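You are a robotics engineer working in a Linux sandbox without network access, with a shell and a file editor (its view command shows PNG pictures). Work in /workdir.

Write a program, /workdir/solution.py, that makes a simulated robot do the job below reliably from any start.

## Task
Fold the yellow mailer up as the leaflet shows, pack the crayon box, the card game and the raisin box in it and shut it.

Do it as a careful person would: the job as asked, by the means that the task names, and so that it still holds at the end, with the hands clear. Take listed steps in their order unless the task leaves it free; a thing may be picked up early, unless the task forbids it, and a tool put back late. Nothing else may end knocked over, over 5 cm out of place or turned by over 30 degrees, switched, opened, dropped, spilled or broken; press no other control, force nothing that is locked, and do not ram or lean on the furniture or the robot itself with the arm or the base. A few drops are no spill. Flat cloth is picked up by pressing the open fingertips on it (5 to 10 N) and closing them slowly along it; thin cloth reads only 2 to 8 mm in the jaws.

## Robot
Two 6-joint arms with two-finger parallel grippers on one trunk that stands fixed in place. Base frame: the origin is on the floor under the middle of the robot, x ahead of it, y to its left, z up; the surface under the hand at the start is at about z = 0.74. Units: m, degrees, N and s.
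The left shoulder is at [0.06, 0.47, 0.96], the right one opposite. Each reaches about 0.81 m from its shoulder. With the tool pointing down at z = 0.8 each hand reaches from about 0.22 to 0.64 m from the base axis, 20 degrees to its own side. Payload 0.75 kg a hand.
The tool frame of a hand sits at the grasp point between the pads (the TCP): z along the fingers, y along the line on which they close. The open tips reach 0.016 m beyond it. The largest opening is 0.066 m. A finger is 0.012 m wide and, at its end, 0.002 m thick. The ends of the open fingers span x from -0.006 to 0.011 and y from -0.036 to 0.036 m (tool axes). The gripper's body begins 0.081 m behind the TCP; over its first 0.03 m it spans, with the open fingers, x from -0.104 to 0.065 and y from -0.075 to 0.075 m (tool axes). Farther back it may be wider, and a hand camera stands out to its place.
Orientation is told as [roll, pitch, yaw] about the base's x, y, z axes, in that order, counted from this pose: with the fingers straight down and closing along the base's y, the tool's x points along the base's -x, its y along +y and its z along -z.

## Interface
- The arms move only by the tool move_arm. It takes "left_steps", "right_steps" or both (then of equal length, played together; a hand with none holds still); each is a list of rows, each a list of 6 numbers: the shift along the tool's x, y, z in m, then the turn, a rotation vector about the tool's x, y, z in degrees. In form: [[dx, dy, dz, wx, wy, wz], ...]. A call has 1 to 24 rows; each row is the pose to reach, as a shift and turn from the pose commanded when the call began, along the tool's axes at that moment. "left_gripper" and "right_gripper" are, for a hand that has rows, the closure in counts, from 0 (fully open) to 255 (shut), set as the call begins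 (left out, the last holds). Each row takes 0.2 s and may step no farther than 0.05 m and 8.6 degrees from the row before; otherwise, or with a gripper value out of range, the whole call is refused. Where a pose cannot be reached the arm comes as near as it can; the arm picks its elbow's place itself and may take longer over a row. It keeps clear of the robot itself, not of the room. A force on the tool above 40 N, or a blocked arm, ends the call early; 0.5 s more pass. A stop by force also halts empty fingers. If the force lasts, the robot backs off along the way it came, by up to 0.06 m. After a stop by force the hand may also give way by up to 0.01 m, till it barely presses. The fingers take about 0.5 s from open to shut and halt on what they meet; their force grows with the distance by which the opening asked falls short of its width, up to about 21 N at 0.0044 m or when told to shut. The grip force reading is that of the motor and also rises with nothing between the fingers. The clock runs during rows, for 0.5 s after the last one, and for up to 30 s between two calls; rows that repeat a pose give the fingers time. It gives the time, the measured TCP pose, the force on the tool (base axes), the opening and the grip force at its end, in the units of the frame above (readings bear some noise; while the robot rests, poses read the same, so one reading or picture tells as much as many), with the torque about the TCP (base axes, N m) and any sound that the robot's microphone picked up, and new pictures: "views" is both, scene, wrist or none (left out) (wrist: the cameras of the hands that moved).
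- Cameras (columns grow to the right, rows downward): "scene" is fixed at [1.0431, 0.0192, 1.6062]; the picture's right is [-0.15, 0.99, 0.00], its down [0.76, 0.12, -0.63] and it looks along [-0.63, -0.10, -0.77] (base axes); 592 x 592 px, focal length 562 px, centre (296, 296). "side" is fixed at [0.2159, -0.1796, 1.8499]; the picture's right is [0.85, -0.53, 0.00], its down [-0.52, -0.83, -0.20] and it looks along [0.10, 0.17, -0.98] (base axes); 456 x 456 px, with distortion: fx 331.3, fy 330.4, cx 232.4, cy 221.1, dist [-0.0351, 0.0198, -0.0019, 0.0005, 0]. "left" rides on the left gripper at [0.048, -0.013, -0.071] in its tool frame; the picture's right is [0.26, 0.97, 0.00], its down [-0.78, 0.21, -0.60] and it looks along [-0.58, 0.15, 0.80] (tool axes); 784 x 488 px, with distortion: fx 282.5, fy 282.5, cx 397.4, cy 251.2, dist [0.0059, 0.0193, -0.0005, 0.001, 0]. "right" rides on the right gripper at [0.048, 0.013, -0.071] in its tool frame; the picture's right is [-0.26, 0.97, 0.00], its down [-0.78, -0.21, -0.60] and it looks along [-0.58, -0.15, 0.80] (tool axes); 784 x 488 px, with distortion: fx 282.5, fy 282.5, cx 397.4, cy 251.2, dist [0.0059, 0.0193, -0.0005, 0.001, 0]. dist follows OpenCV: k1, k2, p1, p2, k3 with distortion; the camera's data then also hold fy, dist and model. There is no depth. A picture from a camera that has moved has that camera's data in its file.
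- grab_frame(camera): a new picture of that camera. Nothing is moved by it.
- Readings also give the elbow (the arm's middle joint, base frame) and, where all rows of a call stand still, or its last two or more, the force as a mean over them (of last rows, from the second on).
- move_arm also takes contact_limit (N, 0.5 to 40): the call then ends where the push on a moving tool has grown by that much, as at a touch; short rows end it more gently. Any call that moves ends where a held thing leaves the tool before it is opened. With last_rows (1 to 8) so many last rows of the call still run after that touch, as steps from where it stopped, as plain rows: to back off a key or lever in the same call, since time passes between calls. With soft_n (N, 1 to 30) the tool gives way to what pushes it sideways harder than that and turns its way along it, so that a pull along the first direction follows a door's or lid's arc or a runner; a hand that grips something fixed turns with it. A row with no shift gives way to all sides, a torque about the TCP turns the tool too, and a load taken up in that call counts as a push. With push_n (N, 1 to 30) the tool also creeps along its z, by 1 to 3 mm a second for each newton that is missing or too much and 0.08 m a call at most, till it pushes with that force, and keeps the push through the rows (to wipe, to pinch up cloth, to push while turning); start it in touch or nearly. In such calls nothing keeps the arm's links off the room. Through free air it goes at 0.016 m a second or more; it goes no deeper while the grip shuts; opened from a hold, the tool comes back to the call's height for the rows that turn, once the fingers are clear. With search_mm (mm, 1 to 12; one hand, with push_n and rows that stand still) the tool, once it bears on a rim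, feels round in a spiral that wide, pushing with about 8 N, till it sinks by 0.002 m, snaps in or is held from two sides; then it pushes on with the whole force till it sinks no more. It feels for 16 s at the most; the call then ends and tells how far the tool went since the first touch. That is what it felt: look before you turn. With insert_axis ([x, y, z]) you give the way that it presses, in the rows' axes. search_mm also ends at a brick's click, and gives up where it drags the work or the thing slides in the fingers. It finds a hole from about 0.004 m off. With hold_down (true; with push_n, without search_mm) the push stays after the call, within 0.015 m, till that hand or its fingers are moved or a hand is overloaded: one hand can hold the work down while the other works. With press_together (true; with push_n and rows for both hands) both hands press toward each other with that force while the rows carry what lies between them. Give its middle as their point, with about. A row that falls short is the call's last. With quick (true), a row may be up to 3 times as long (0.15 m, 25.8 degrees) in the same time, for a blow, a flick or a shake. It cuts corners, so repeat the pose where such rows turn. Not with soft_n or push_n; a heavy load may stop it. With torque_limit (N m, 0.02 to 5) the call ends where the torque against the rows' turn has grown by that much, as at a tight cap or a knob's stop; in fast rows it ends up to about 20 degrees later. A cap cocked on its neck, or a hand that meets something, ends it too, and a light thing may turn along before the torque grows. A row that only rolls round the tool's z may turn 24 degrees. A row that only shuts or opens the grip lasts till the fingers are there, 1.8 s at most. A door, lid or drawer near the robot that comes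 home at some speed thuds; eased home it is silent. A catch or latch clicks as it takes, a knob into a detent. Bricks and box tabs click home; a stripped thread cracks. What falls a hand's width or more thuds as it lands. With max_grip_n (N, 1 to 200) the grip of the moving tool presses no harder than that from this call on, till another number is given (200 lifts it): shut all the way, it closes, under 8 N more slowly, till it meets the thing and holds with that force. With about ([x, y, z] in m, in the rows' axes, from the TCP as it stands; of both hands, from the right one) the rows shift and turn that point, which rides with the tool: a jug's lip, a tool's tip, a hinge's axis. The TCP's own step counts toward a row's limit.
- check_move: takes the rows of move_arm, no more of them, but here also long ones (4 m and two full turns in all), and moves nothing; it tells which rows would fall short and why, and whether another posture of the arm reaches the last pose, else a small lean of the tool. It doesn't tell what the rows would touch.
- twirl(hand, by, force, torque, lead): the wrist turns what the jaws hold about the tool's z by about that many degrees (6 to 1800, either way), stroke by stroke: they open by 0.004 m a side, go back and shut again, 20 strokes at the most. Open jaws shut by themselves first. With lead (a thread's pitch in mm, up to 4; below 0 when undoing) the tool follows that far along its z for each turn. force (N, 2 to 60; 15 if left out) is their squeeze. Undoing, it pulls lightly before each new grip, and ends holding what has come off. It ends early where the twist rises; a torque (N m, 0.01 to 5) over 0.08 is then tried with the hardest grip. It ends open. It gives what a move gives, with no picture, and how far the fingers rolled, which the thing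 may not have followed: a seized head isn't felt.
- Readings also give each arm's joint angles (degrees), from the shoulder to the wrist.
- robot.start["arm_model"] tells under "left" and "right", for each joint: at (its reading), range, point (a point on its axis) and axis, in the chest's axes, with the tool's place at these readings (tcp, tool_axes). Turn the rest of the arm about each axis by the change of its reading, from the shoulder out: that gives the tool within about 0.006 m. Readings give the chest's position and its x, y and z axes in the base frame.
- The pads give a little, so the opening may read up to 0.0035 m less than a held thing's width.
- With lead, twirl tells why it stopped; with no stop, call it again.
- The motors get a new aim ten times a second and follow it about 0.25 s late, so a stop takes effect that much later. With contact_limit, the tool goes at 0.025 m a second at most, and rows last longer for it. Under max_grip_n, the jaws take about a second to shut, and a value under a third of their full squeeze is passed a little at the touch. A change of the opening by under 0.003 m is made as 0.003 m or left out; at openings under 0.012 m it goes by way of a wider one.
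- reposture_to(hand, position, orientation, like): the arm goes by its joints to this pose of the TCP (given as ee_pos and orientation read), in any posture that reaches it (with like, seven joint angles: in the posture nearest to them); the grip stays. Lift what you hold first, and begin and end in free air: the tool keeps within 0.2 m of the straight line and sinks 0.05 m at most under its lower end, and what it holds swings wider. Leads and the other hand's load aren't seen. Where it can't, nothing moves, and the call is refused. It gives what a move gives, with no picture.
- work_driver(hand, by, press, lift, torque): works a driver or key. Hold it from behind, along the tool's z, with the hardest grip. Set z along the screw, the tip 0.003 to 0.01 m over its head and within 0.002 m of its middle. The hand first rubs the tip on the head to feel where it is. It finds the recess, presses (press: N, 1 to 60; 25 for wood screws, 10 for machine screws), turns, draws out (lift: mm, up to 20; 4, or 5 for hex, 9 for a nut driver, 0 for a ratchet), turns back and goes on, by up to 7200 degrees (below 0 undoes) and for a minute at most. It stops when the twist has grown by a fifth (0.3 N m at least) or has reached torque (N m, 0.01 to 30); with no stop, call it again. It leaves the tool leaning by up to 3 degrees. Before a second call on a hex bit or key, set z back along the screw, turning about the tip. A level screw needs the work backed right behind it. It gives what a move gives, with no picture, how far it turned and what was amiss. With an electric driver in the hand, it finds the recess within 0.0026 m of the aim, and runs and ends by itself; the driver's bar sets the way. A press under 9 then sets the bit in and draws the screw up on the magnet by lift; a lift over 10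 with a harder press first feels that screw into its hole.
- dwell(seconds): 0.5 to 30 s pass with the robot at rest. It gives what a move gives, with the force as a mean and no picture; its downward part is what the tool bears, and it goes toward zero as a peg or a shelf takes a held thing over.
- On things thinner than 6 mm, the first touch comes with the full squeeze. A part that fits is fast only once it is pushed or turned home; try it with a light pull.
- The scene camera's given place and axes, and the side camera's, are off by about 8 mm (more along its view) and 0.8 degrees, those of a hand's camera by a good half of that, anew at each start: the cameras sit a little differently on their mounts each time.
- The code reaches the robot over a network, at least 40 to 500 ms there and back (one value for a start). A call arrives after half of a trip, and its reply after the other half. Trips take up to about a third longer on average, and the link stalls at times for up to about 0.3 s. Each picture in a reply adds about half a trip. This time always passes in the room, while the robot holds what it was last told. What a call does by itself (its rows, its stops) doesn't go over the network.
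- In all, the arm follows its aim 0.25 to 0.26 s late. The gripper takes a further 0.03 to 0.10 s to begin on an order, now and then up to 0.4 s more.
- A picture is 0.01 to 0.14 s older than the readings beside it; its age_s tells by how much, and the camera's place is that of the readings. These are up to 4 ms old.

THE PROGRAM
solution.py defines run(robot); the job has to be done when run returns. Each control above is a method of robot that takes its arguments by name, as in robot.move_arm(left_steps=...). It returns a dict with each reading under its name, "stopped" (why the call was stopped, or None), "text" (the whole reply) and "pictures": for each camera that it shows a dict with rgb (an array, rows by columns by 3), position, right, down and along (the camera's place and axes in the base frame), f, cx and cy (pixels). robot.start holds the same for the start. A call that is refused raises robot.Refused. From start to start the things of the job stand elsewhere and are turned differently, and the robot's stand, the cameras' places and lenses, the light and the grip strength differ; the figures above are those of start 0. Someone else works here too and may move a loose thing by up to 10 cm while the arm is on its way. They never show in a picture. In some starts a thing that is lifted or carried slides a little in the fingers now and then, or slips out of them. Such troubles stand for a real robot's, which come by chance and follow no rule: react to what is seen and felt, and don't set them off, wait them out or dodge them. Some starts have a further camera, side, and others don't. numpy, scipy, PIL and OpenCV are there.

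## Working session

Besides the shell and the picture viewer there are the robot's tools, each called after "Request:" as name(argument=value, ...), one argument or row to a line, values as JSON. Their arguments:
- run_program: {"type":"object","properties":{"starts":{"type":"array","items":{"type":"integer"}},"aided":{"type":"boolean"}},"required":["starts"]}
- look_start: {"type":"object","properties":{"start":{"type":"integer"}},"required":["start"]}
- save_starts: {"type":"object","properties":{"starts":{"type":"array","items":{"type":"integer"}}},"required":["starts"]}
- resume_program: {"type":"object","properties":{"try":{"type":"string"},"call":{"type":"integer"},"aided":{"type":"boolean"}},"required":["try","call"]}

Start 0 reads:
time_s: 0.0
left_ee_pos: [0.3516, 0.0148, 0.9968]
left_orientation: [0.9, 0.6, -0.3]
left_contact_force: [0.5, -0.7, 1.2]
left_wrist_torque: [-0.01, 0.04, 0.0]
left_width: 0.066
left_finger_force: 0.2
left_joint angles: [57.3, 43.7, 0.0, 34.6, 0.0, 102.8, 57.0]
left_elbow: [0.1952, 0.2589, 1.1359]
right_ee_pos: [0.4237, -0.4211, 1.0716]
right_orientation: [-0.3, 1.0, 0.1]
right_contact_force: [0.4, -0.3, 0.8]
right_wrist_torque: [0.02, -0.03, 0.0]
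right_width: 0.066
right_finger_force: 0.0
right_joint angles: [7.8, 2.2, 0.0, 85.2, -0.2, 93.7, 7.6]
right_elbow: [0.13, -0.46, 1.258]
chest position: [0.0001, 0.0001, 0.9601]
chest axes: [[1.0, 0.0, 0.0], [0.0, 1.0, 0.0], [0.0, 0.0, 1.0]]
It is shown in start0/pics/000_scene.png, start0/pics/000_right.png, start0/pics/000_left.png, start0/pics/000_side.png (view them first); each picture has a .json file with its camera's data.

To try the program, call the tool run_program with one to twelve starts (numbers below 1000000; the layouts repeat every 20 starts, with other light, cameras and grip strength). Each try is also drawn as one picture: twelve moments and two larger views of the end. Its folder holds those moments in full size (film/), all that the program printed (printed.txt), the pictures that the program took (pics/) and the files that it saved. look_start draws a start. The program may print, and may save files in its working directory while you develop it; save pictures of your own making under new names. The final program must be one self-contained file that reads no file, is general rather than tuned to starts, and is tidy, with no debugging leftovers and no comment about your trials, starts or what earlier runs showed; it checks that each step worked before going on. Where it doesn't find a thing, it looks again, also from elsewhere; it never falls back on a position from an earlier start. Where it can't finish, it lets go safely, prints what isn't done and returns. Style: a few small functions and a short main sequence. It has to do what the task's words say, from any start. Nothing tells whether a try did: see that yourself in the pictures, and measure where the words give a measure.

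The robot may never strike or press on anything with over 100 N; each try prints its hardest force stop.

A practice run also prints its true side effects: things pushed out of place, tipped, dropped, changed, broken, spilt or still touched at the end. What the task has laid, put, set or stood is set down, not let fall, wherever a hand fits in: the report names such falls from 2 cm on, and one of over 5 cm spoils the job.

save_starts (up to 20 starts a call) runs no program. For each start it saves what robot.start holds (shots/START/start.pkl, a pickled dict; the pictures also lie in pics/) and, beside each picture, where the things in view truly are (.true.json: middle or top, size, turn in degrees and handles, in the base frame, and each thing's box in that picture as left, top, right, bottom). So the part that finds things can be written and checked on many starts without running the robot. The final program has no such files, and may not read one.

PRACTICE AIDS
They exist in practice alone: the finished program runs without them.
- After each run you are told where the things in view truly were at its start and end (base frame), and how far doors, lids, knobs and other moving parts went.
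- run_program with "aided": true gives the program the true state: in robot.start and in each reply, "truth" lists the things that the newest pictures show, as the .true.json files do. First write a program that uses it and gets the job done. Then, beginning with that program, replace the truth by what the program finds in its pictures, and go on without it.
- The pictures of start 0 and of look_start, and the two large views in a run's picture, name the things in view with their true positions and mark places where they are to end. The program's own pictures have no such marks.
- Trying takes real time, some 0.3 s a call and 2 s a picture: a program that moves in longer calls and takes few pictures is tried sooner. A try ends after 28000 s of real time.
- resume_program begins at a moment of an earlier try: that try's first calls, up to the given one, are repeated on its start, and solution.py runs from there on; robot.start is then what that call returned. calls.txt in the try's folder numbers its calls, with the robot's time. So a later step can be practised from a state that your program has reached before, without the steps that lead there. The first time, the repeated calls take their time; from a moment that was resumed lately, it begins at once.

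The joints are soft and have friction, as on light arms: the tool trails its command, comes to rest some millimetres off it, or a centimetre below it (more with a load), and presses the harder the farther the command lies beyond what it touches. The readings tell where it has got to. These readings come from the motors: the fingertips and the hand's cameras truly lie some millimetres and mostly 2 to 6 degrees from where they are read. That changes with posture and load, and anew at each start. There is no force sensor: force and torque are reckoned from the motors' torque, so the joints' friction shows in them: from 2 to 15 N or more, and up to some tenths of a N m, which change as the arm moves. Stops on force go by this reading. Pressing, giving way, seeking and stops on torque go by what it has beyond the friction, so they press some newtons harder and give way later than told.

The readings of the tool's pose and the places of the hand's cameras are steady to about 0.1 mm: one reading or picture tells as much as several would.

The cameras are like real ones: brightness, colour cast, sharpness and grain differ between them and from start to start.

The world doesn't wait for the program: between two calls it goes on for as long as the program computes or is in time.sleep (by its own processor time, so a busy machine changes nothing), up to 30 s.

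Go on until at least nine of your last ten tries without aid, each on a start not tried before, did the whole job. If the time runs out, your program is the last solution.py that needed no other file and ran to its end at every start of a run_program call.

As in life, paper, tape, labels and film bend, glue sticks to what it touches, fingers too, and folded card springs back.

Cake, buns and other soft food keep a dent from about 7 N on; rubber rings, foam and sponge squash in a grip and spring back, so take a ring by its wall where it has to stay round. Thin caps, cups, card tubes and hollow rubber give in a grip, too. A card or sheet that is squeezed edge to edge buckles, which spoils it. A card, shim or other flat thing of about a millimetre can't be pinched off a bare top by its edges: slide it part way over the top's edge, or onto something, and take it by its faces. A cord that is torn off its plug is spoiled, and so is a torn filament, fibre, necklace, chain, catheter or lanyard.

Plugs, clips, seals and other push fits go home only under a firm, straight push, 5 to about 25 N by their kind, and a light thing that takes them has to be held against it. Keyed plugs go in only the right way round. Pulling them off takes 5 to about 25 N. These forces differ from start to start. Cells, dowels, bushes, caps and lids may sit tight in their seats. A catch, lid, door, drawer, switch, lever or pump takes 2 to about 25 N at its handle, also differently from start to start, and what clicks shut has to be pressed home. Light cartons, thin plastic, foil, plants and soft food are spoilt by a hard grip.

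```bash
cd /workdir && ls -laR . | head -60 && nproc && free -g && python3 -c "import numpy, scipy, cv2, PIL; print(numpy.__version__, scipy.__version__, cv2.__version__, PIL.__version__)"; python3 --version; pip list 2>/dev/null
```

```text
.:
total 16
drwxr-xr-x  4 agent agent 4096 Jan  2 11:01 .
drwxr-xr-x 22 root  root  4096 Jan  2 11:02 ..
drwxr-xr-x  2 agent agent 4096 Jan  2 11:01 pics
drwxr-xr-x  3 agent agent 4096 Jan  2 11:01 start0

./pics:
total 8
drwxr-xr-x 2 agent agent 4096 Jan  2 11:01 .
drwxr-xr-x 4 agent agent 4096 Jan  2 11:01 ..

./start0:
total 12
drwxr-xr-x 3 agent agent 4096 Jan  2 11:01 .
drwxr-xr-x 4 agent agent 4096 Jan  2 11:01 ..
drwxr-xr-x 2 agent agent 4096 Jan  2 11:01 pics

./start0/pics:
total 1888
drwxr-xr-x 2 agent agent   4096 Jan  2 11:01 .
drwxr-xr-x 3 agent agent   4096 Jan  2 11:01 ..
-rw-r--r-- 1 agent agent    274 Jan  1  1970 000_left.json
-rw-r--r-- 1 agent agent 521572 Jan  1  1970 000_left.png
-rw-r--r-- 1 agent agent    278 Jan  1  1970 000_right.json
-rw-r--r-- 1 agent agent 552226 Jan  1  1970 000_right.png
-rw-r--r-- 1 agent agent    198 Jan  1  1970 000_scene.json
-rw-r--r-- 1 agent agent 507295 Jan  1  1970 000_scene.png
-rw-r--r-- 1 agent agent    278 Jan  1  1970 000_side.json
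-rw-r--r-- 1 agent agent 323462 Jan  1  1970 000_side.png
2
               total        used        free      shared  buff/cache   available
Mem:               3           0           3           0           0           3
Swap:              0           0           0
2.3.5 1.16.1 4.12.0 12.3.0
Python 3.13.15
```

View /workdir/start0/pics/000_scene.png

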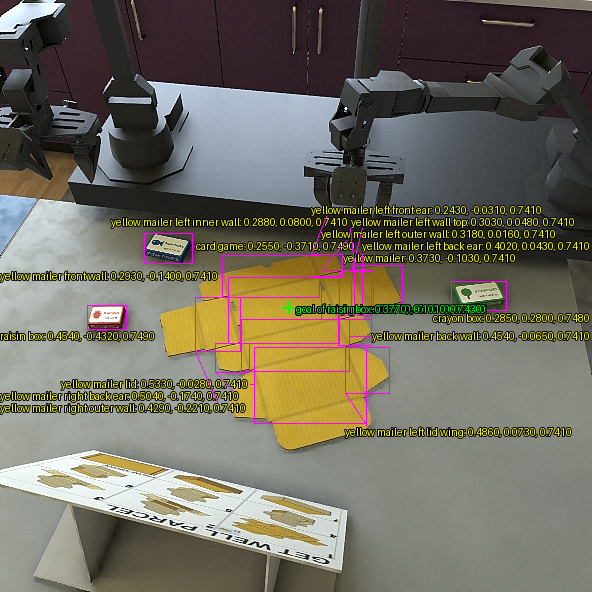

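View /workdir/start0/pics/000_right.png

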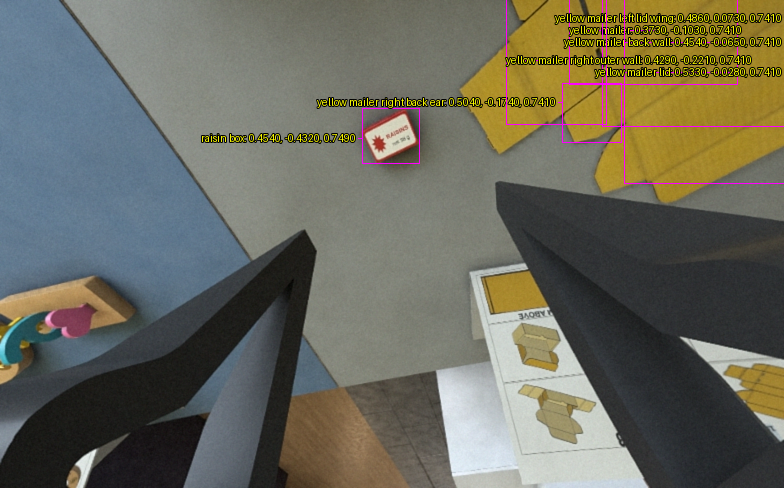

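View /workdir/start0/pics/000_left.png

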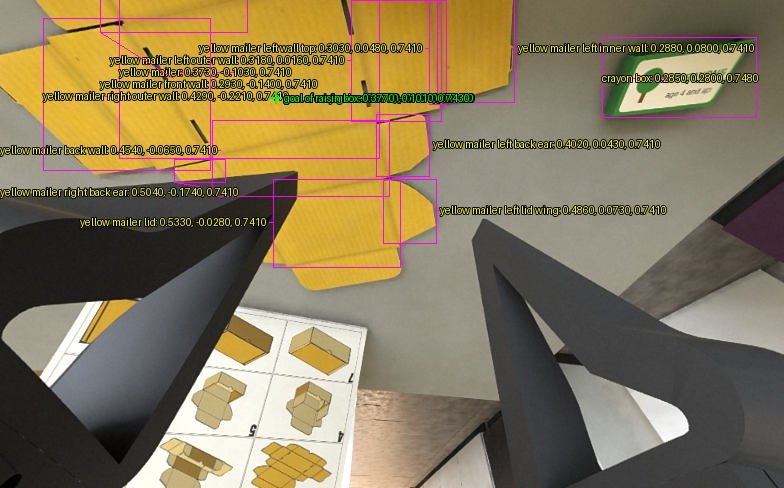

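View /workdir/start0/pics/000_side.png

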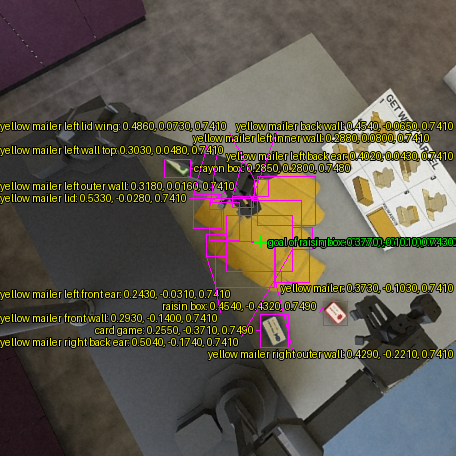

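Request:
save_starts(
  starts=[0,1,2,3,4,5,6,7,8,9,10,11,12,13,14,15,16,17,18,19],
)

```text
shots/0: start.pkl, pics/000_scene.true.json, pics/000_right.true.json, pics/000_left.true.json, pics/000_side.true.json
shots/1: start.pkl, pics/000_scene.true.json, pics/000_right.true.json, pics/000_left.true.json, pics/000_side.true.json
shots/2: start.pkl, pics/000_scene.true.json, pics/000_right.true.json, pics/000_left.true.json, pics/000_side.true.json
shots/3: start.pkl, pics/000_scene.true.json, pics/000_right.true.json, pics/000_left.true.json, pics/000_side.true.json
shots/4: start.pkl, pics/000_scene.true.json, pics/000_right.true.json, pics/000_left.true.json, pics/000_side.true.json
shots/5: start.pkl, pics/000_scene.true.json, pics/000_right.true.json, pics/000_left.true.json, pics/000_side.true.json
shots/6: start.pkl, pics/000_scene.true.json, pics/000_right.true.json, pics/000_left.true.json, pics/000_side.true.json
shots/7: start.pkl, pics/000_scene.true.json, pics/000_right.true.json, pics/000_left.true.json, pics/000_side.true.json
shots/8: start.pkl, pics/000_scene.true.json, pics/000_right.true.json, pics/000_left.true.json, pics/000_side.true.json
shots/9: start.pkl, pics/000_scene.true.json, pics/000_right.true.json, pics/000_left.true.json, pics/000_side.true.json
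shots/10: start.pkl, pics/000_scene.true.json, pics/000_right.true.json, pics/000_left.true.json, pics/000_side.true.json
shots/11: start.pkl, pics/000_scene.true.json, pics/000_right.true.json, pics/000_left.true.json, pics/000_side.true.json
shots/12: start.pkl, pics/000_scene.true.json, pics/000_right.true.json, pics/000_left.true.json, pics/000_side.true.json
shots/13: start.pkl, pics/000_scene.true.json, pics/000_right.true.json, pics/000_left.true.json, pics/000_side.true.json
shots/14: start.pkl, pics/000_scene.true.json, pics/000_right.true.json, pics/000_left.true.json, pics/000_side.true.json
shots/15: start.pkl, pics/000_scene.true.json, pics/000_right.true.json, pics/000_left.true.json, pics/000_side.true.json
shots/16: start.pkl, pics/000_scene.true.json, pics/000_right.true.json, pics/000_left.true.json, pics/000_side.true.json
shots/17: start.pkl, pics/000_scene.true.json, pics/000_right.true.json, pics/000_left.true.json, pics/000_side.true.json
shots/18: start.pkl, pics/000_scene.true.json, pics/000_right.true.json, pics/000_left.true.json, pics/000_side.true.json
shots/19: start.pkl, pics/000_scene.true.json, pics/000_right.true.json, pics/000_left.true.json, pics/000_side.true.json
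```

```bash
cd /workdir && cat start0/pics/*.json; ls -R shots | head -40
```

```text
{"position": [0.3028, 0.0017, 1.069], "right": [-0.2497, 0.9682, 0.0171], "down": [0.7826, 0.1914, 0.5924], "along": [0.5703, 0.1612, -0.8055], "f": 282.5, "cx": 397.4, "cy": 251.2, "fy": 282.5, "dist": [0.0059, 0.0193, -0.0005, 0.001, 0], "model": "radial", "age_s": 0.033}{"position": [0.3766, -0.4073, 1.1429], "right": [0.2556, 0.9667, -0.0093], "down": [0.7853, -0.2021, 0.5852], "along": [0.5638, -0.1569, -0.8108], "f": 282.5, "cx": 397.4, "cy": 251.2, "fy": 282.5, "dist": [0.0059, 0.0193, -0.0005, 0.001, 0], "model": "radial", "age_s": 0.052}{"position": [1.0431, 0.0192, 1.6062], "right": [-0.1536, 0.9881, 0.0], "down": [0.7635, 0.1187, -0.6348], "along": [-0.6272, -0.0975, -0.7727], "f": 562.3, "cx": 296.0, "cy": 296.0, "age_s": 0.021}{"position": [0.2159, -0.1796, 1.8499], "right": [0.8474, -0.5309, 0.0], "down": [-0.5206, -0.8311, -0.1956], "along": [0.1038, 0.1658, -0.9807], "f": 331.3, "cx": 232.4, "cy": 221.1, "fy": 330.4, "dist": [-0.0351, 0.0198, -0.0019, 0.0005, 0], "model": "radial", "age_s": 0.026}shots:
0
1
10
11
12
13
14
15
16
17
18
19
2
3
4
5
6
7
8
9

shots/0:
pics
start.pkl

shots/0/pics:
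000_left.json
000_left.png
000_left.true.json
000_right.json
000_right.png
000_right.true.json
000_scene.json
000_scene.png
000_scene.true.json
000_side.json
000_side.png
000_side.true.json
```

```bash
cd /workdir && cat shots/0/pics/000_scene.true.json; echo; python3 -c "
import pickle
s=pickle.load(open('shots/0/start.pkl','rb'))
for k,v in s.items():
    if k=='pictures':
        for c,p in v.items(): print(c,{a:(b.shape if a=='rgb' else b) for a,b in p.items()})
    else: print(k,':',v)
"
```

```text
{"time_s": 0.0, "things": [{"name": "yellow mailer", "centre": [0.373, -0.103, 0.741], "size": [0.196, 0.113, 0.003], "yaw": -65.0, "tilt": 0, "foot_top_z": [0.74, 0.743], "box": [228, 277, 339, 343]}, {"name": "crayon box", "centre": [0.285, 0.28, 0.748], "size": [0.092, 0.05, 0.017], "yaw": 108.0, "tilt": 0, "foot_top_z": [0.74, 0.757], "box": [451, 281, 506, 310]}, {"name": "yellow mailer inside", "top": [0.377, -0.101, 0.743], "size": [0.152, 0.086], "yaw": -65.0}, {"name": "card game", "centre": [0.255, -0.371, 0.749], "size": [0.085, 0.054, 0.018], "yaw": 83.0, "tilt": 0, "foot_top_z": [0.74, 0.758], "box": [144, 233, 192, 263]}, {"name": "raisin box", "centre": [0.454, -0.432, 0.749], "size": [0.062, 0.044, 0.018], "yaw": 100.0, "tilt": 0, "foot_top_z": [0.74, 0.758], "box": [87, 305, 126, 329]}, {"name": "yellow mailer left outer wall", "centre": [0.318, 0.016, 0.741], "moves": "turns", "axis": [0.91, 0.42, 0.0], "pivot": [0.332, -0.014, 0.741], "now": -0.0, "shut_open": [90.0, 0.0], "box": [321, 270, 371, 319]}, {"name": "yellow mailer left back ear", "centre": [0.402, 0.043, 0.741], "handles": [[0.39, 0.059, 0.741]], "moves": "turns", "axis": [0.91, 0.42, 0.0], "pivot": [0.414, 0.021, 0.741], "now": 0.0, "shut_open": [90.0, 0.0], "box": [338, 315, 371, 345]},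 {"name": "yellow mailer left wall top", "centre": [0.303, 0.048, 0.741], "moves": "turns", "axis": [0.91, 0.42, 0.0], "pivot": [0.304, 0.045, 0.741], "now": 0.0, "shut_open": [90.0, 0.0], "box": [351, 271, 373, 311]}, {"name": "yellow mailer left inner wall", "centre": [0.288, 0.08, 0.741], "handles": [[0.277, 0.102, 0.741]], "moves": "turns", "axis": [0.91, 0.42, 0.0], "pivot": [0.301, 0.051, 0.741], "now": 0.0, "shut_open": [90.0, 0.0], "box": [354, 265, 402, 310]}, {"name": "yellow mailer left front ear", "centre": [0.243, -0.031, 0.741], "handles": [[0.238, -0.012, 0.741]], "moves": "turns", "axis": [0.91, 0.42, 0.0], "pivot": [0.252, -0.055, 0.741], "now": -0.0, "shut_open": [90.0, 0.0], "box": [311, 254, 342, 276]}, {"name": "yellow mailer back wall", "centre": [0.454, -0.065, 0.741], "moves": "turns", "axis": [0.42, -0.91, 0.0], "pivot": [0.425, -0.079, 0.741], "now": -0.0, "shut_open": [90.0, 0.0], "box": [241, 319, 349, 371]}, {"name": "yellow mailer left lid wing", "centre": [0.486, 0.073, 0.741], "handles": [[0.486, 0.099, 0.741]], "moves": "turns", "axis": [0.91, 0.42, 0.0], "pivot": [0.495, 0.05, 0.741], "now": 0.0, "shut_open": [90.0, 0.0], "box": [345, 347, 389, 393]}, {"name": "yellow mailer front wall", "centre": [0.293, -0.14, 0.741], "moves": "turns", "axis": [-0.42, 0.91, 0.0], "pivot": [0.322, -0.127, 0.741], "now": 0.0, "shut_open": [90.0, 0.0], "box": [222, 255, 319, 297]}, {"name": "yellow mailer lid", "centre": [0.533, -0.028, 0.741], "moves": "turns", "axis": [0.42, -0.91, 0.0], "pivot": [0.483, -0.051, 0.741], "now": -0.0, "shut_open": [90.0, 0.0], "box": [254, 347, 366, 423]}, {"name": "yellow mailer right back ear", "centre": [0.504, -0.174, 0.741], "handles": [[0.508, -0.193, 0.741]], "moves": "turns", "axis": [-0.91, -0.42, 0.0], "pivot":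 [0.495, -0.151, 0.741], "now": 0.0, "shut_open": [90.0, 0.0], "box": [215, 343, 249, 372]}, {"name": "yellow mailer right outer wall", "centre": [0.429, -0.221, 0.741], "moves": "turns", "axis": [-0.91, -0.42, 0.0], "pivot": [0.415, -0.192, 0.741], "now": -0.0, "shut_open": [90.0, 0.0], "box": [195, 297, 240, 351]}]}
stopped : None
text : time_s: 0.0
left_ee_pos: [0.3516, 0.0148, 0.9968]
left_orientation: [0.9, 0.6, -0.3]
left_contact_force: [0.5, -0.7, 1.2]
left_wrist_torque: [-0.01, 0.04, 0.0]
left_width: 0.066
left_finger_force: 0.2
left_joint angles: [57.3, 43.7, 0.0, 34.6, 0.0, 102.8, 57.0]
left_elbow: [0.1952, 0.2589, 1.1359]
right_ee_pos: [0.4237, -0.4211, 1.0716]
right_orientation: [-0.3, 1.0, 0.1]
right_contact_force: [0.4, -0.3, 0.8]
right_wrist_torque: [0.02, -0.03, 0.0]
right_width: 0.066
right_finger_force: 0.0
right_joint angles: [7.8, 2.2, 0.0, 85.2, -0.2, 93.7, 7.6]
right_elbow: [0.13, -0.46, 1.258]
chest position: [0.0001, 0.0001, 0.9601]
chest axes: [[1.0, 0.0, 0.0], [0.0, 1.0, 0.0], [0.0, 0.0, 1.0]]
time_s : 0.0
left_ee_pos : [0.3516, 0.0148, 0.9968]
left_orientation : [0.9, 0.6, -0.3]
left_contact_force : [0.5, -0.7, 1.2]
left_wrist_torque : [-0.01, 0.04, 0.0]
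left_width : 0.066
left_finger_force : 0.2
left_joint angles : [57.3, 43.7, 0.0, 34.6, 0.0, 102.8, 57.0]
left_elbow : [0.1952, 0.2589, 1.1359]
right_ee_pos : [0.4237, -0.4211, 1.0716]
right_orientation : [-0.3, 1.0, 0.1]
right_contact_force : [0.4, -0.3, 0.8]
right_wrist_torque : [0.02, -0.03, 0.0]
right_width : 0.066
right_finger_force : 0.0
right_joint angles : [7.8, 2.2, 0.0, 85.2, -0.2, 93.7, 7.6]
right_elbow : [0.13, -0.46, 1.258]
chest position : [0.0001, 0.0001, 0.9601]
chest axes : [[1.0, 0.0, 0.0], [0.0, 1.0, 0.0], [0.0, 0.0, 1.0]]
scene {'position': array([1.0431, 0.0192, 1.6062]), 'right': array([-0.1536,  0.9881,  0.    ]), 'down': array([ 0.7635,  0.1187, -0.6348]), 'along': array([-0.6272, -0.0975, -0.7727]), 'f': 562.3, 'cx': 296.0, 'cy': 296.0, 'age_s': 0.021, 'rgb': (592, 592, 3)}
right {'position': array([ 0.3766, -0.4073,  1.1429]), 'right': array([ 0.2556,  0.9667, -0.0093]), 'down': array([ 0.7853, -0.2021,  0.5852]), 'along': array([ 0.5638, -0.1569, -0.8108]), 'f': 282.5, 'cx': 397.4, 'cy': 251.2, 'fy': 282.5, 'dist': array([ 0.0059,  0.0193, -0.0005,  0.001 ,  0.    ]), 'model': 'radial', 'age_s': 0.052, 'rgb': (488, 784, 3)}
left {'position': array([0.3028, 0.0017, 1.069 ]), 'right': array([-0.2497,  0.9682,  0.0171]), 'down': array([0.7826, 0.1914, 0.5924]), 'along': array([ 0.5703,  0.1612, -0.8055]), 'f': 282.5, 'cx': 397.4, 'cy': 251.2, 'fy': 282.5, 'dist': array([ 0.0059,  0.0193, -0.0005,  0.001 ,  0.    ]), 'model': 'radial', 'age_s': 0.033, 'rgb': (488, 784, 3)}
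side {'position': array([ 0.2159, -0.1796,  1.8499]), 'right': array([ 0.8474, -0.5309,  0.    ]), 'down': array([-0.5206, -0.8311, -0.1956]), 'along': array([ 0.1038,  0.1658, -0.9807]), 'f': 331.3, 'cx': 232.4, 'cy': 221.1, 'fy': 330.4, 'dist': array([-0.0351,  0.0198, -0.0019,  0.0005,  0.    ]), 'model': 'radial', 'age_s': 0.026, 'rgb': (456, 456, 3)}
arm_model : {'left': {'at': [57.35, 43.73, 0.0, 34.56, 0.04, 102.77, 57.01], 'range': [[-175.0, 175.0], [-104.0, 70.0], [0.0, 0.0], [2.0, 178.0], [-175.0, 175.0], [-105.0, 126.0], [-175.0, 175.0]], 'point': [[0.06, 0.47, -0.048], [0.06, 0.47, 0.0], [0.06, 0.47, 0.0], [0.1951, 0.2592, 0.1756], [0.3008, 0.0943, 0.2162], [0.3536, 0.0118, 0.2365], [0.3525, 0.0134, 0.1318]], 'axis': [[0.0, 0.0, -1.0], [0.842, 0.5395, 0.0], [0.0, 0.0, 0.0], [0.842, 0.5395, 0.0], [-0.5283, 0.8244, -0.203], [0.8421, 0.5394, -0.0007], [0.0106, -0.0152, 0.9998]], 'slides': [False, False, False, False, False, False, False], 'tcp': [0.3515, 0.0149, 0.0368], 'tool_axes': [[-0.9999, 0.0052, 0.0099], [0.0054, 0.9999, 0.0151], [-0.0098, 0.0152, -0.9998]]}, 'right': {'at': [7.77, 2.17, 0.0, 85.21, -0.16, 93.65, 7.64], 'range': [[-175.0, 175.0], [-104.0, 70.0], [0.0, 0.0], [2.0, 178.0], [-175.0, 175.0], [-105.0, 126.0], [-175.0, 175.0]], 'point': [[0.06, -0.47, -0.0481], [0.06, -0.47, 0.0], [0.06, -0.47, 0.0], [0.1302, -0.4604, 0.2975], [0.3281, -0.4334, 0.3067], [0.4271, -0.4199, 0.3113], [0.4253, -0.4204, 0.2065]], 'axis': [[0.0, 0.0, 1.0], [-0.1352, 0.9908, 0.0], [0.0, 0.0, 0.0], [-0.1352, 0.9908, 0.0], [0.9898, 0.1351, 0.0458], [-0.1351, 0.9908, -0.0028], [-0.0174, -0.0052, -0.9998]], 'slides': [False, False, False, False, False, False, False], 'tcp': [0.4237, -0.4209, 0.1116], 'tool_axes': [[-0.9999, -0.0013, 0.0166], [-0.0014, 1.0, -0.0052], [-0.0166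, -0.0052, -0.9998]]}}
```

```bash
cd /workdir && mkdir -p v && python3 -c "
from PIL import Image
W=Image.new('RGB',(592*3,592*2))
for b in range(4):
    W=Image.new('RGB',(592*3,592*2))
    for i in range(6):
        s=b*6+i
        if s<20: W.paste(Image.open(f'shots/{s}/pics/000_scene.png'),((i%3)*592,(i//3)*592))
    W.save(f'v/scene{b}.png')
"
```

```text
(no output)
```

View /workdir/v/scene0.png

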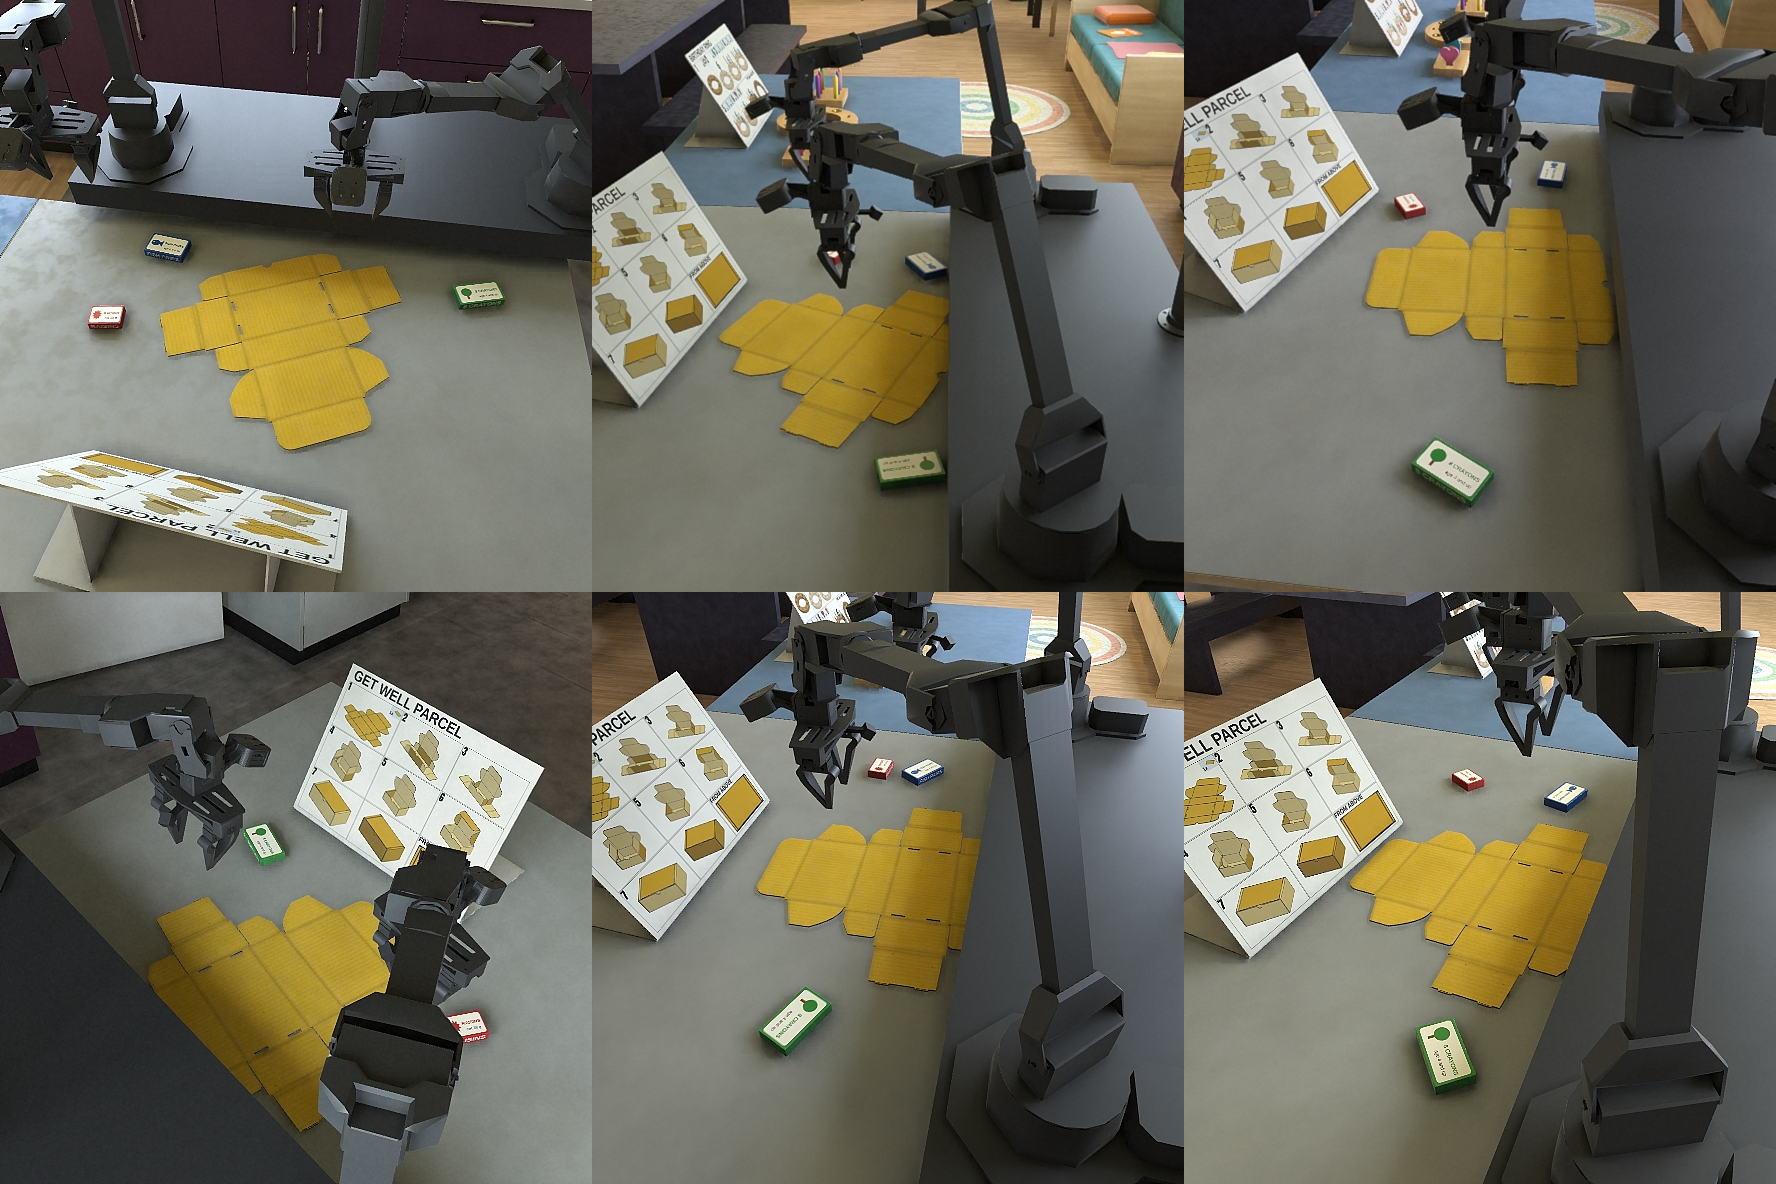

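View /workdir/v/scene1.png

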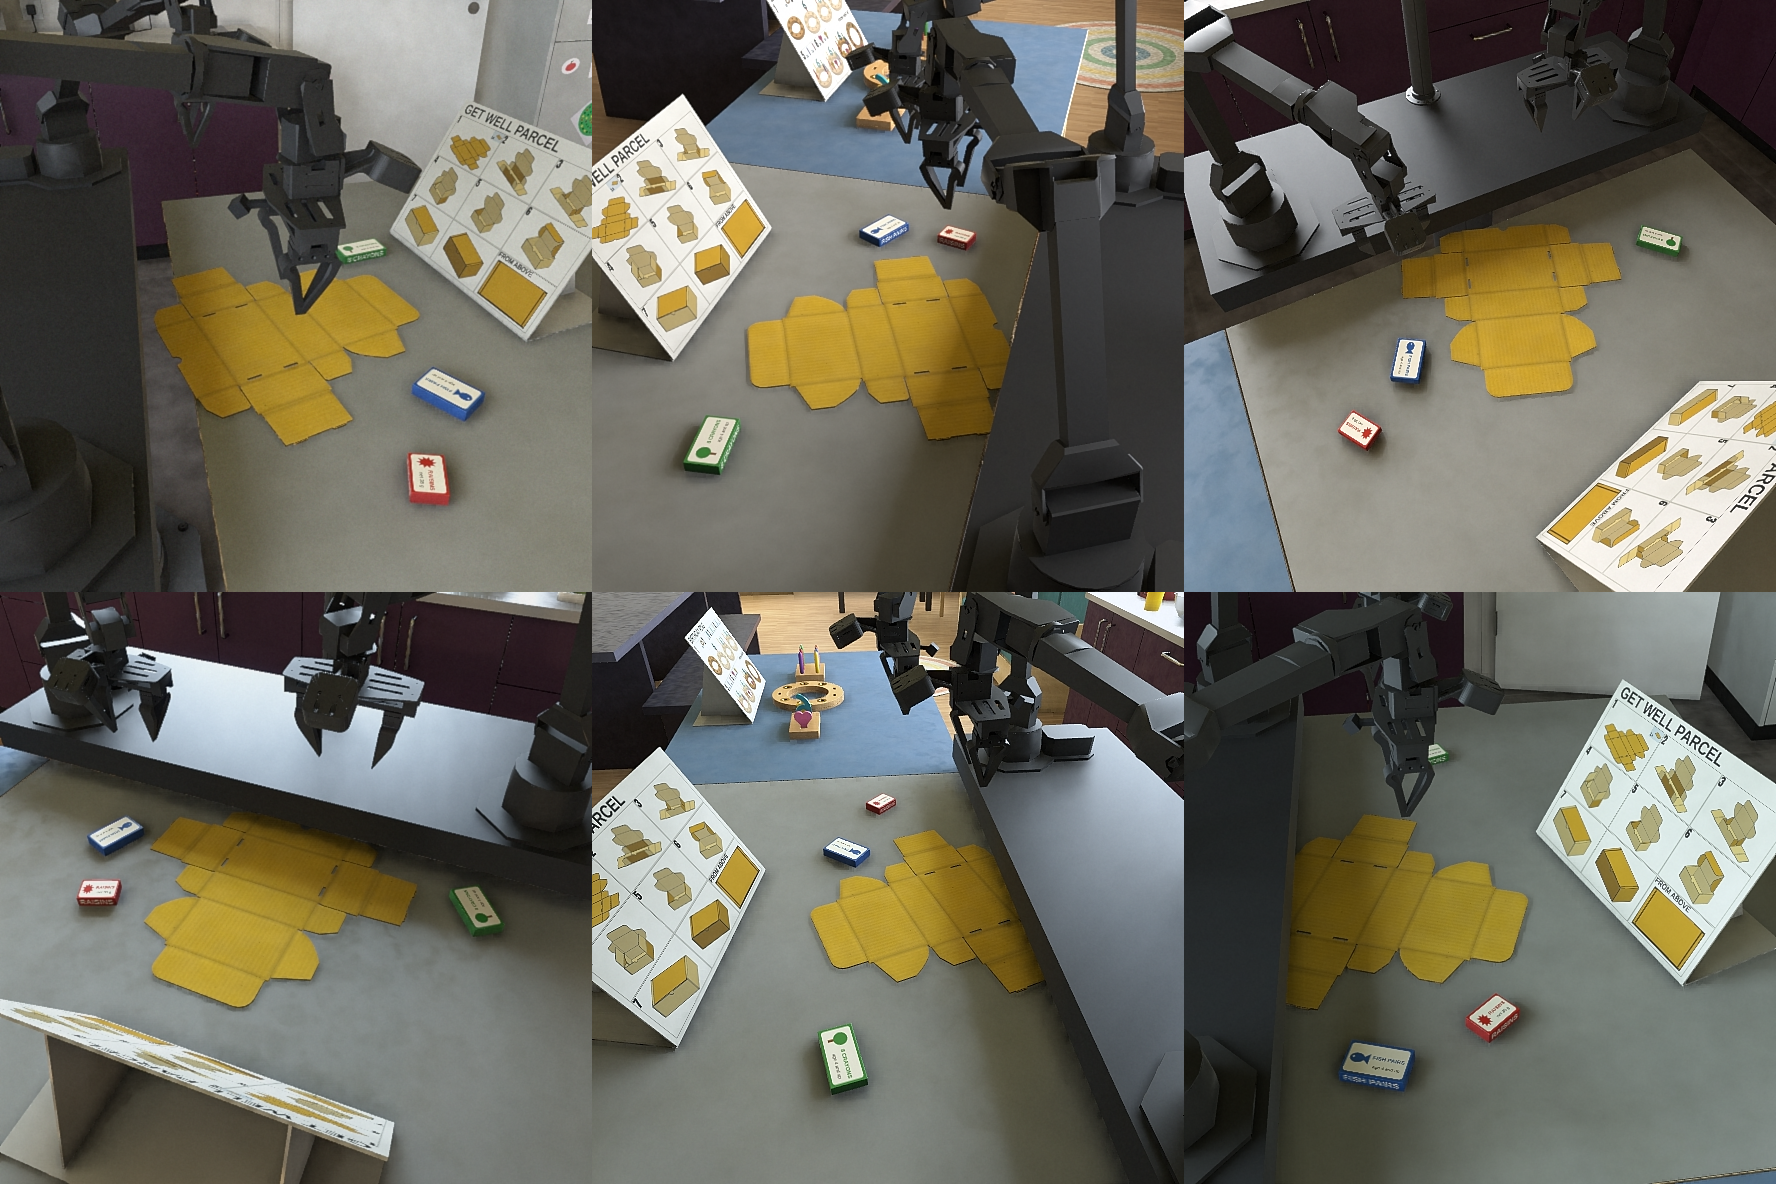

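```bash
cd /workdir && python3 -c "
import json,glob,pickle,numpy as np
for s in range(20):
    T={}
    for f in glob.glob(f'shots/{s}/pics/*.true.json'):
        for t in json.load(open(f))['things']: T[t['name']]=t
    st=pickle.load(open(f'shots/{s}/start.pkl','rb'))
    print(s,[ (n[:6],T[n]['centre'],T[n]['yaw'],T[n]['size']) for n in ['yellow mailer','crayon box','card game','raisin box'] if n in T])
    print('    ',st['pictures']['scene']['position'], st['pictures'].get('side',{}).get('position'), st['left_ee_pos'],st['right_ee_pos'], st['arm_model']['left']['point'][0], st['chest position'], [n for n in T if 'mailer' not in n and n not in ('crayon box','card game','raisin box')])
"
```

```text
0 [('yellow', [0.373, -0.103, 0.741], -65.0, [0.196, 0.113, 0.003]), ('crayon', [0.285, 0.28, 0.748], 108.0, [0.092, 0.05, 0.017]), ('card g', [0.255, -0.371, 0.749], 83.0, [0.085, 0.054, 0.018]), ('raisin', [0.454, -0.432, 0.749], 100.0, [0.062, 0.044, 0.018])]
     [1.0431 0.0192 1.6062] [ 0.2159 -0.1796  1.8499] [0.3516, 0.0148, 0.9968] [0.4237, -0.4211, 1.0716] [0.06, 0.47, -0.048] [0.0001, 0.0001, 0.9601] []
1 [('yellow', [0.297, -0.001, 0.741], -112.0, [0.196, 0.113, 0.003]), ('crayon', [0.231, 0.279, 0.748], 15.0, [0.092, 0.05, 0.017]), ('card g', [0.225, -0.329, 0.749], -58.0, [0.085, 0.054, 0.018]), ('raisin', [0.421, -0.37, 0.749], 61.0, [0.062, 0.044, 0.018])]
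     [0.2088 1.0942 1.5227] [ 0.0514 -0.1851  1.8085] [0.3403, 0.0887, 0.9703] [0.4447, -0.2754, 0.9831] [0.06, 0.47, -0.048] [0.0, -0.0002, 0.9601] []
2 [('yellow', [0.303, 0.027, 0.741], -87.0, [0.196, 0.113, 0.003]), ('crayon', [0.398, 0.423, 0.748], 151.0, [0.092, 0.05, 0.017]), ('card g', [0.283, -0.342, 0.749], 83.0, [0.085, 0.054, 0.018]), ('raisin', [0.567, -0.177, 0.749], -57.0, [0.062, 0.044, 0.018])]
     [0.3259 0.8614 1.4225] [ 0.1158 -0.0078  1.8237] [0.3739, 0.1854, 0.9976] [0.381, -0.1688, 0.9853] [0.06, 0.47, -0.0481] [0.0, 0.0, 0.9599] []
3 [('yellow', [0.31, -0.009, 0.741], -100.0, [0.196, 0.113, 0.003]), ('crayon', [0.559, 0.247, 0.748], -109.0, [0.092, 0.05, 0.017]), ('card g', [0.413, -0.28, 0.749], 49.0, [0.085, 0.054, 0.018]), ('raisin', [0.525, -0.274, 0.749], -29.0, [0.062, 0.044, 0.018])]
     [-0.1498 -0.6293  1.8181] [ 0.6749 -0.0434  1.7187] [0.2838, 0.0486, 1.0549] [0.3819, -0.265, 0.989] [0.06, 0.47, -0.048] [-0.0001, -0.0, 0.9601] []
4 [('yellow', [0.267, 0.053, 0.741], -87.0, [0.196, 0.113, 0.003]), ('crayon', [0.384, 0.382, 0.748], 67.0, [0.092, 0.05, 0.017]), ('card g', [0.338, -0.318, 0.749], -125.0, [0.085, 0.054, 0.018]), ('raisin', [0.435, -0.309, 0.749], -94.0, [0.062, 0.044, 0.018])]
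     [0.1689 0.7615 1.3852] [0.0842 0.0875 2.1214] [0.3933, 0.1347, 0.9752] [0.3289, -0.1272, 1.0239] [0.06, 0.47, -0.0481] [0.0, -0.0, 0.9601] []
5 [('yellow', [0.306, 0.016, 0.741], -91.0, [0.196, 0.113, 0.003]), ('crayon', [0.295, 0.349, 0.748], 131.0, [0.092, 0.05, 0.017]), ('card g', [0.327, -0.329, 0.749], 75.0, [0.085, 0.054, 0.018]), ('raisin', [0.545, -0.326, 0.749], -33.0, [0.062, 0.044, 0.018])]
     [0.0733 0.757  1.3632] [ 0.0034 -0.0808  1.7564] [0.2717, 0.0974, 1.0687] [0.4483, -0.2912, 1.0069] [0.06, 0.47, -0.0481] [-0.0001, -0.0002, 0.96] []
6 [('yellow', [0.338, -0.107, 0.741], -76.0, [0.196, 0.113, 0.003]), ('crayon', [0.606, 0.119, 0.748], 8.0, [0.092, 0.05, 0.017]), ('card g', [0.588, -0.311, 0.749], 124.0, [0.085, 0.054, 0.018]), ('raisin', [0.496, -0.445, 0.749], -109.0, [0.062, 0.044, 0.018])]
     [ 0.2136 -0.9025  1.3366] [ 0.228  -0.4435  1.7202] [0.2884, 0.0017, 1.0485] [0.3483, -0.3831, 1.009] [0.06, 0.47, -0.0481] [-0.0002, -0.0, 0.9601] []
7 [('yellow', [0.323, -0.015, 0.741], -64.0, [0.196, 0.113, 0.003]), ('crayon', [0.55, 0.311, 0.748], -83.0, [0.092, 0.05, 0.017]), ('card g', [0.479, -0.306, 0.749], -117.0, [0.085, 0.054, 0.018]), ('raisin', [0.337, -0.317, 0.749], 166.0, [0.062, 0.044, 0.018])]
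     [0.102  1.015  1.5659] [0.0503 0.0807 1.7338] [0.2827, 0.0547, 1.055] [0.4247, -0.2858, 0.9807] [0.06, 0.47, -0.048] [0.0002, 0.0, 0.9601] []
8 [('yellow', [0.323, -0.035, 0.741], -111.0, [0.196, 0.113, 0.003]), ('crayon', [0.41, 0.299, 0.748], -139.0, [0.092, 0.05, 0.017]), ('card g', [0.43, -0.316, 0.749], -33.0, [0.085, 0.054, 0.018]), ('raisin', [0.517, -0.446, 0.749], -147.0, [0.062, 0.044, 0.018])]
     [ 0.8827 -0.3944  1.6312] [ 0.3294 -0.1507  1.8088] [0.2816, 0.0624, 1.0709] [0.344, -0.2771, 0.9875] [0.06, 0.47, -0.0481] [0.0, 0.0, 0.9599] []
9 [('yellow', [0.267, 0.078, 0.741], -91.0, [0.196, 0.113, 0.003]), ('crayon', [0.246, 0.414, 0.748], -144.0, [0.092, 0.05, 0.017]), ('card g', [0.313, -0.228, 0.749], -21.0, [0.085, 0.054, 0.018]), ('raisin', [0.448, -0.166, 0.749], 113.0, [0.062, 0.044, 0.018])]
     [0.9684 0.3976 1.4522] [0.2123 0.05   1.8032] [0.3603, 0.2106, 1.0515] [0.3303, -0.122, 0.9959] [0.06, 0.47, -0.048] [0.0001, 0.0001, 0.9599] []
10 [('yellow', [0.251, -0.051, 0.741], -72.0, [0.196, 0.113, 0.003]), ('crayon', [0.493, 0.281, 0.748], 102.0, [0.092, 0.05, 0.017]), ('card g', [0.475, -0.212, 0.749], -38.0, [0.085, 0.054, 0.018]), ('raisin', [0.387, -0.406, 0.749], -136.0, [0.062, 0.044, 0.018])]
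     [0.4512 0.6937 1.3903] [0.0443 0.195  2.0917] [0.2856, 0.0355, 1.0584] [0.3572, -0.2154, 1.0683] [0.06, 0.47, -0.048] [-0.0001, -0.0002, 0.9598] []
11 [('yellow', [0.254, -0.016, 0.741], -112.0, [0.196, 0.113, 0.003]), ('crayon', [0.417, 0.402, 0.748], 21.0, [0.092, 0.05, 0.017]), ('card g', [0.294, -0.364, 0.749], -20.0, [0.085, 0.054, 0.018]), ('raisin', [0.453, -0.304, 0.749], 40.0, [0.062, 0.044, 0.018])]
     [ 0.3368 -1.0387  1.5933] [0.009  0.0434 2.1214] [0.3326, 0.1182, 1.0491] [0.3542, -0.2197, 1.0715] [0.06, 0.47, -0.048] [0.0, 0.0, 0.9601] []
12 [('yellow', [0.403, 0.085, 0.741], -35.0, [0.196, 0.113, 0.003]), ('crayon', [0.273, 0.314, 0.748], 160.0, [0.092, 0.05, 0.017]), ('card g', [0.404, -0.192, 0.749], 153.0, [0.085, 0.054, 0.018]), ('raisin', [0.292, -0.419, 0.749], -159.0, [0.062, 0.044, 0.018])]
     [ 0.2807 -1.0238  1.8654] [ 0.1659 -0.3479  1.8505] [0.2764, 0.0834, 1.0512] [0.3203, -0.1483, 1.0296] [0.06, 0.47, -0.048] [-0.0002, -0.0001, 0.96] []
13 [('yellow', [0.367, 0.006, 0.741], 37.0, [0.196, 0.113, 0.003]), ('crayon', [0.382, 0.331, 0.748], -28.0, [0.092, 0.05, 0.017]), ('card g', [0.444, -0.31, 0.749], 25.0, [0.085, 0.054, 0.018]), ('raisin', [0.457, -0.162, 0.749], -160.0, [0.062, 0.044, 0.018])]
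     [0.214  1.0567 1.5456] [0.2611 0.0596 1.789 ] [0.3237, 0.141, 1.0158] [0.3214, -0.1431, 1.0201] [0.06, 0.47, -0.0481] [-0.0, -0.0, 0.9599] []
14 [('yellow', [0.286, -0.207, 0.741], -104.0, [0.196, 0.113, 0.003]), ('crayon', [0.478, 0.149, 0.748], -173.0, [0.092, 0.05, 0.017]), ('card g', [0.238, -0.524, 0.749], 126.0, [0.085, 0.054, 0.018]), ('raisin', [0.453, -0.454, 0.749], -52.0, [0.062, 0.044, 0.018])]
     [ 1.2000e-03 -1.0956e+00  1.7450e+00] [ 0.1226 -0.3559  1.7946] [0.286, -0.0244, 0.9435] [0.2492, -0.3693, 0.9867] [0.06, 0.47, -0.0481] [0.0, -0.0, 0.9599] []
15 [('yellow', [0.358, 0.079, 0.741], -105.0, [0.196, 0.113, 0.003]), ('crayon', [0.355, 0.44, 0.748], 179.0, [0.092, 0.05, 0.017]), ('card g', [0.525, -0.183, 0.749], 63.0, [0.085, 0.054, 0.018]), ('raisin', [0.428, -0.269, 0.749], 51.0, [0.062, 0.044, 0.018])]
     [ 0.2668 -0.6353  1.4568] [ 0.0785 -0.2793  2.0764] [0.3501, 0.2279, 1.0303] [0.3304, -0.1233, 1.0419] [0.06, 0.47, -0.0481] [0.0, 0.0001, 0.9599] []
16 [('yellow', [0.35, 0.145, 0.741], 146.0, [0.196, 0.113, 0.003]), ('crayon', [0.357, 0.363, 0.748], -25.0, [0.092, 0.05, 0.017]), ('card g', [0.551, -0.341, 0.749], -67.0, [0.085, 0.054, 0.018]), ('raisin', [0.368, -0.368, 0.749], 21.0, [0.062, 0.044, 0.018])]
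     [0.3293 1.1541 1.5487] [ 0.2006 -0.1068  1.8416] [0.3679, 0.1969, 1.029] [0.3173, -0.1524, 1.0355] [0.06, 0.47, -0.048] [-0.0001, 0.0, 0.9599] []
17 [('yellow', [0.31, 0.07, 0.741], -109.0, [0.196, 0.113, 0.003]), ('crayon', [0.268, 0.429, 0.748], 149.0, [0.092, 0.05, 0.017]), ('card g', [0.309, -0.238, 0.749], 167.0, [0.085, 0.054, 0.018]), ('raisin', [0.447, -0.254, 0.749], -57.0, [0.062, 0.044, 0.018])]
     [-0.3679 -0.3856  1.8919] [0.2795 0.4658 1.8028] [0.3244, 0.1374, 0.9983] [0.3224, -0.1406, 1.0253] [0.06, 0.47, -0.048] [0.0, -0.0001, 0.96] []
18 [('yellow', [0.379, 0.028, 0.741], -133.0, [0.196, 0.113, 0.003]), ('crayon', [0.286, 0.387, 0.748], -1.0, [0.092, 0.05, 0.017]), ('card g', [0.306, -0.326, 0.749], -35.0, [0.085, 0.054, 0.018]), ('raisin', [0.41, -0.293, 0.749], 162.0, [0.062, 0.044, 0.018])]
     [ 0.0208 -0.8793  1.7803] [ 0.0306 -0.3749  2.1024] [0.2743, 0.0899, 1.0644] [0.3136, -0.1625, 1.0453] [0.06, 0.47, -0.048] [0.0002, -0.0002, 0.9599] []
19 [('yellow', [0.307, 0.051, 0.741], -115.0, [0.196, 0.113, 0.003]), ('crayon', [0.319, 0.377, 0.748], -26.0, [0.092, 0.05, 0.017]), ('card g', [0.305, -0.22, 0.749], -122.0, [0.085, 0.054, 0.018]), ('raisin', [0.459, -0.206, 0.749], 16.0, [0.062, 0.044, 0.018])]
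     [0.9041 0.4508 1.4863] [0.199  0.3122 1.7287] [0.2672, 0.1119, 1.0637] [0.3337, -0.1122, 0.9742] [0.06, 0.47, -0.0481] [0.0, -0.0, 0.96] []
```

```bash
cd /workdir && cat > v/ortho.py <<'E'
import pickle,numpy as np,cv2,json,glob
def proj(p,P):
    d=P-p['position']
    z=d@p['along']; x=d@p['right']/z; y=d@p['down']/z
    if 'dist' in p:
        k1,k2,p1,p2,k3=p['dist']; r2=x*x+y*y
        g=1+k1*r2+k2*r2*r2+k3*r2**3
        x,y=x*g+2*p1*x*y+p2*(r2+2*x*x), y*g+p1*(r2+2*y*y)+2*p2*x*y
    u=p['f']*x+p['cx']; v=p.get('fy',p['f'])*y+p['cy']
    u=np.where(z>0,u,-1)
    return u,v
def ortho(p,x0=0.0,x1=0.9,y0=-0.6,y1=0.6,res=0.0025,z=0.742):
    X,Y=np.meshgrid(np.arange(x1,x0,-res),np.arange(y1,y0,-res),indexing='ij')
    u,v=proj(p,np.stack([X,Y,np.full_like(X,z)],-1))
    return cv2.remap(p['rgb'],u.astype('f4'),v.astype('f4'),cv2.INTER_CUBIC)
if __name__=='__main__':
    ims=[]
    for s in range(20):
        st=pickle.load(open(f'shots/{s}/start.pkl','rb'))
        im=ortho(st['pictures']['side']).copy()
        cv2.putText(im,str(s),(5,25),0,1,(255,0,0),2)
        ims.append(im)
    W=np.vstack([np.hstack(ims[i*4:i*4+4]) for i in range(5)])
    cv2.imwrite('v/o.png',W[...,::-1])
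E
python3 v/ortho.py
```

```text
(no output)
```

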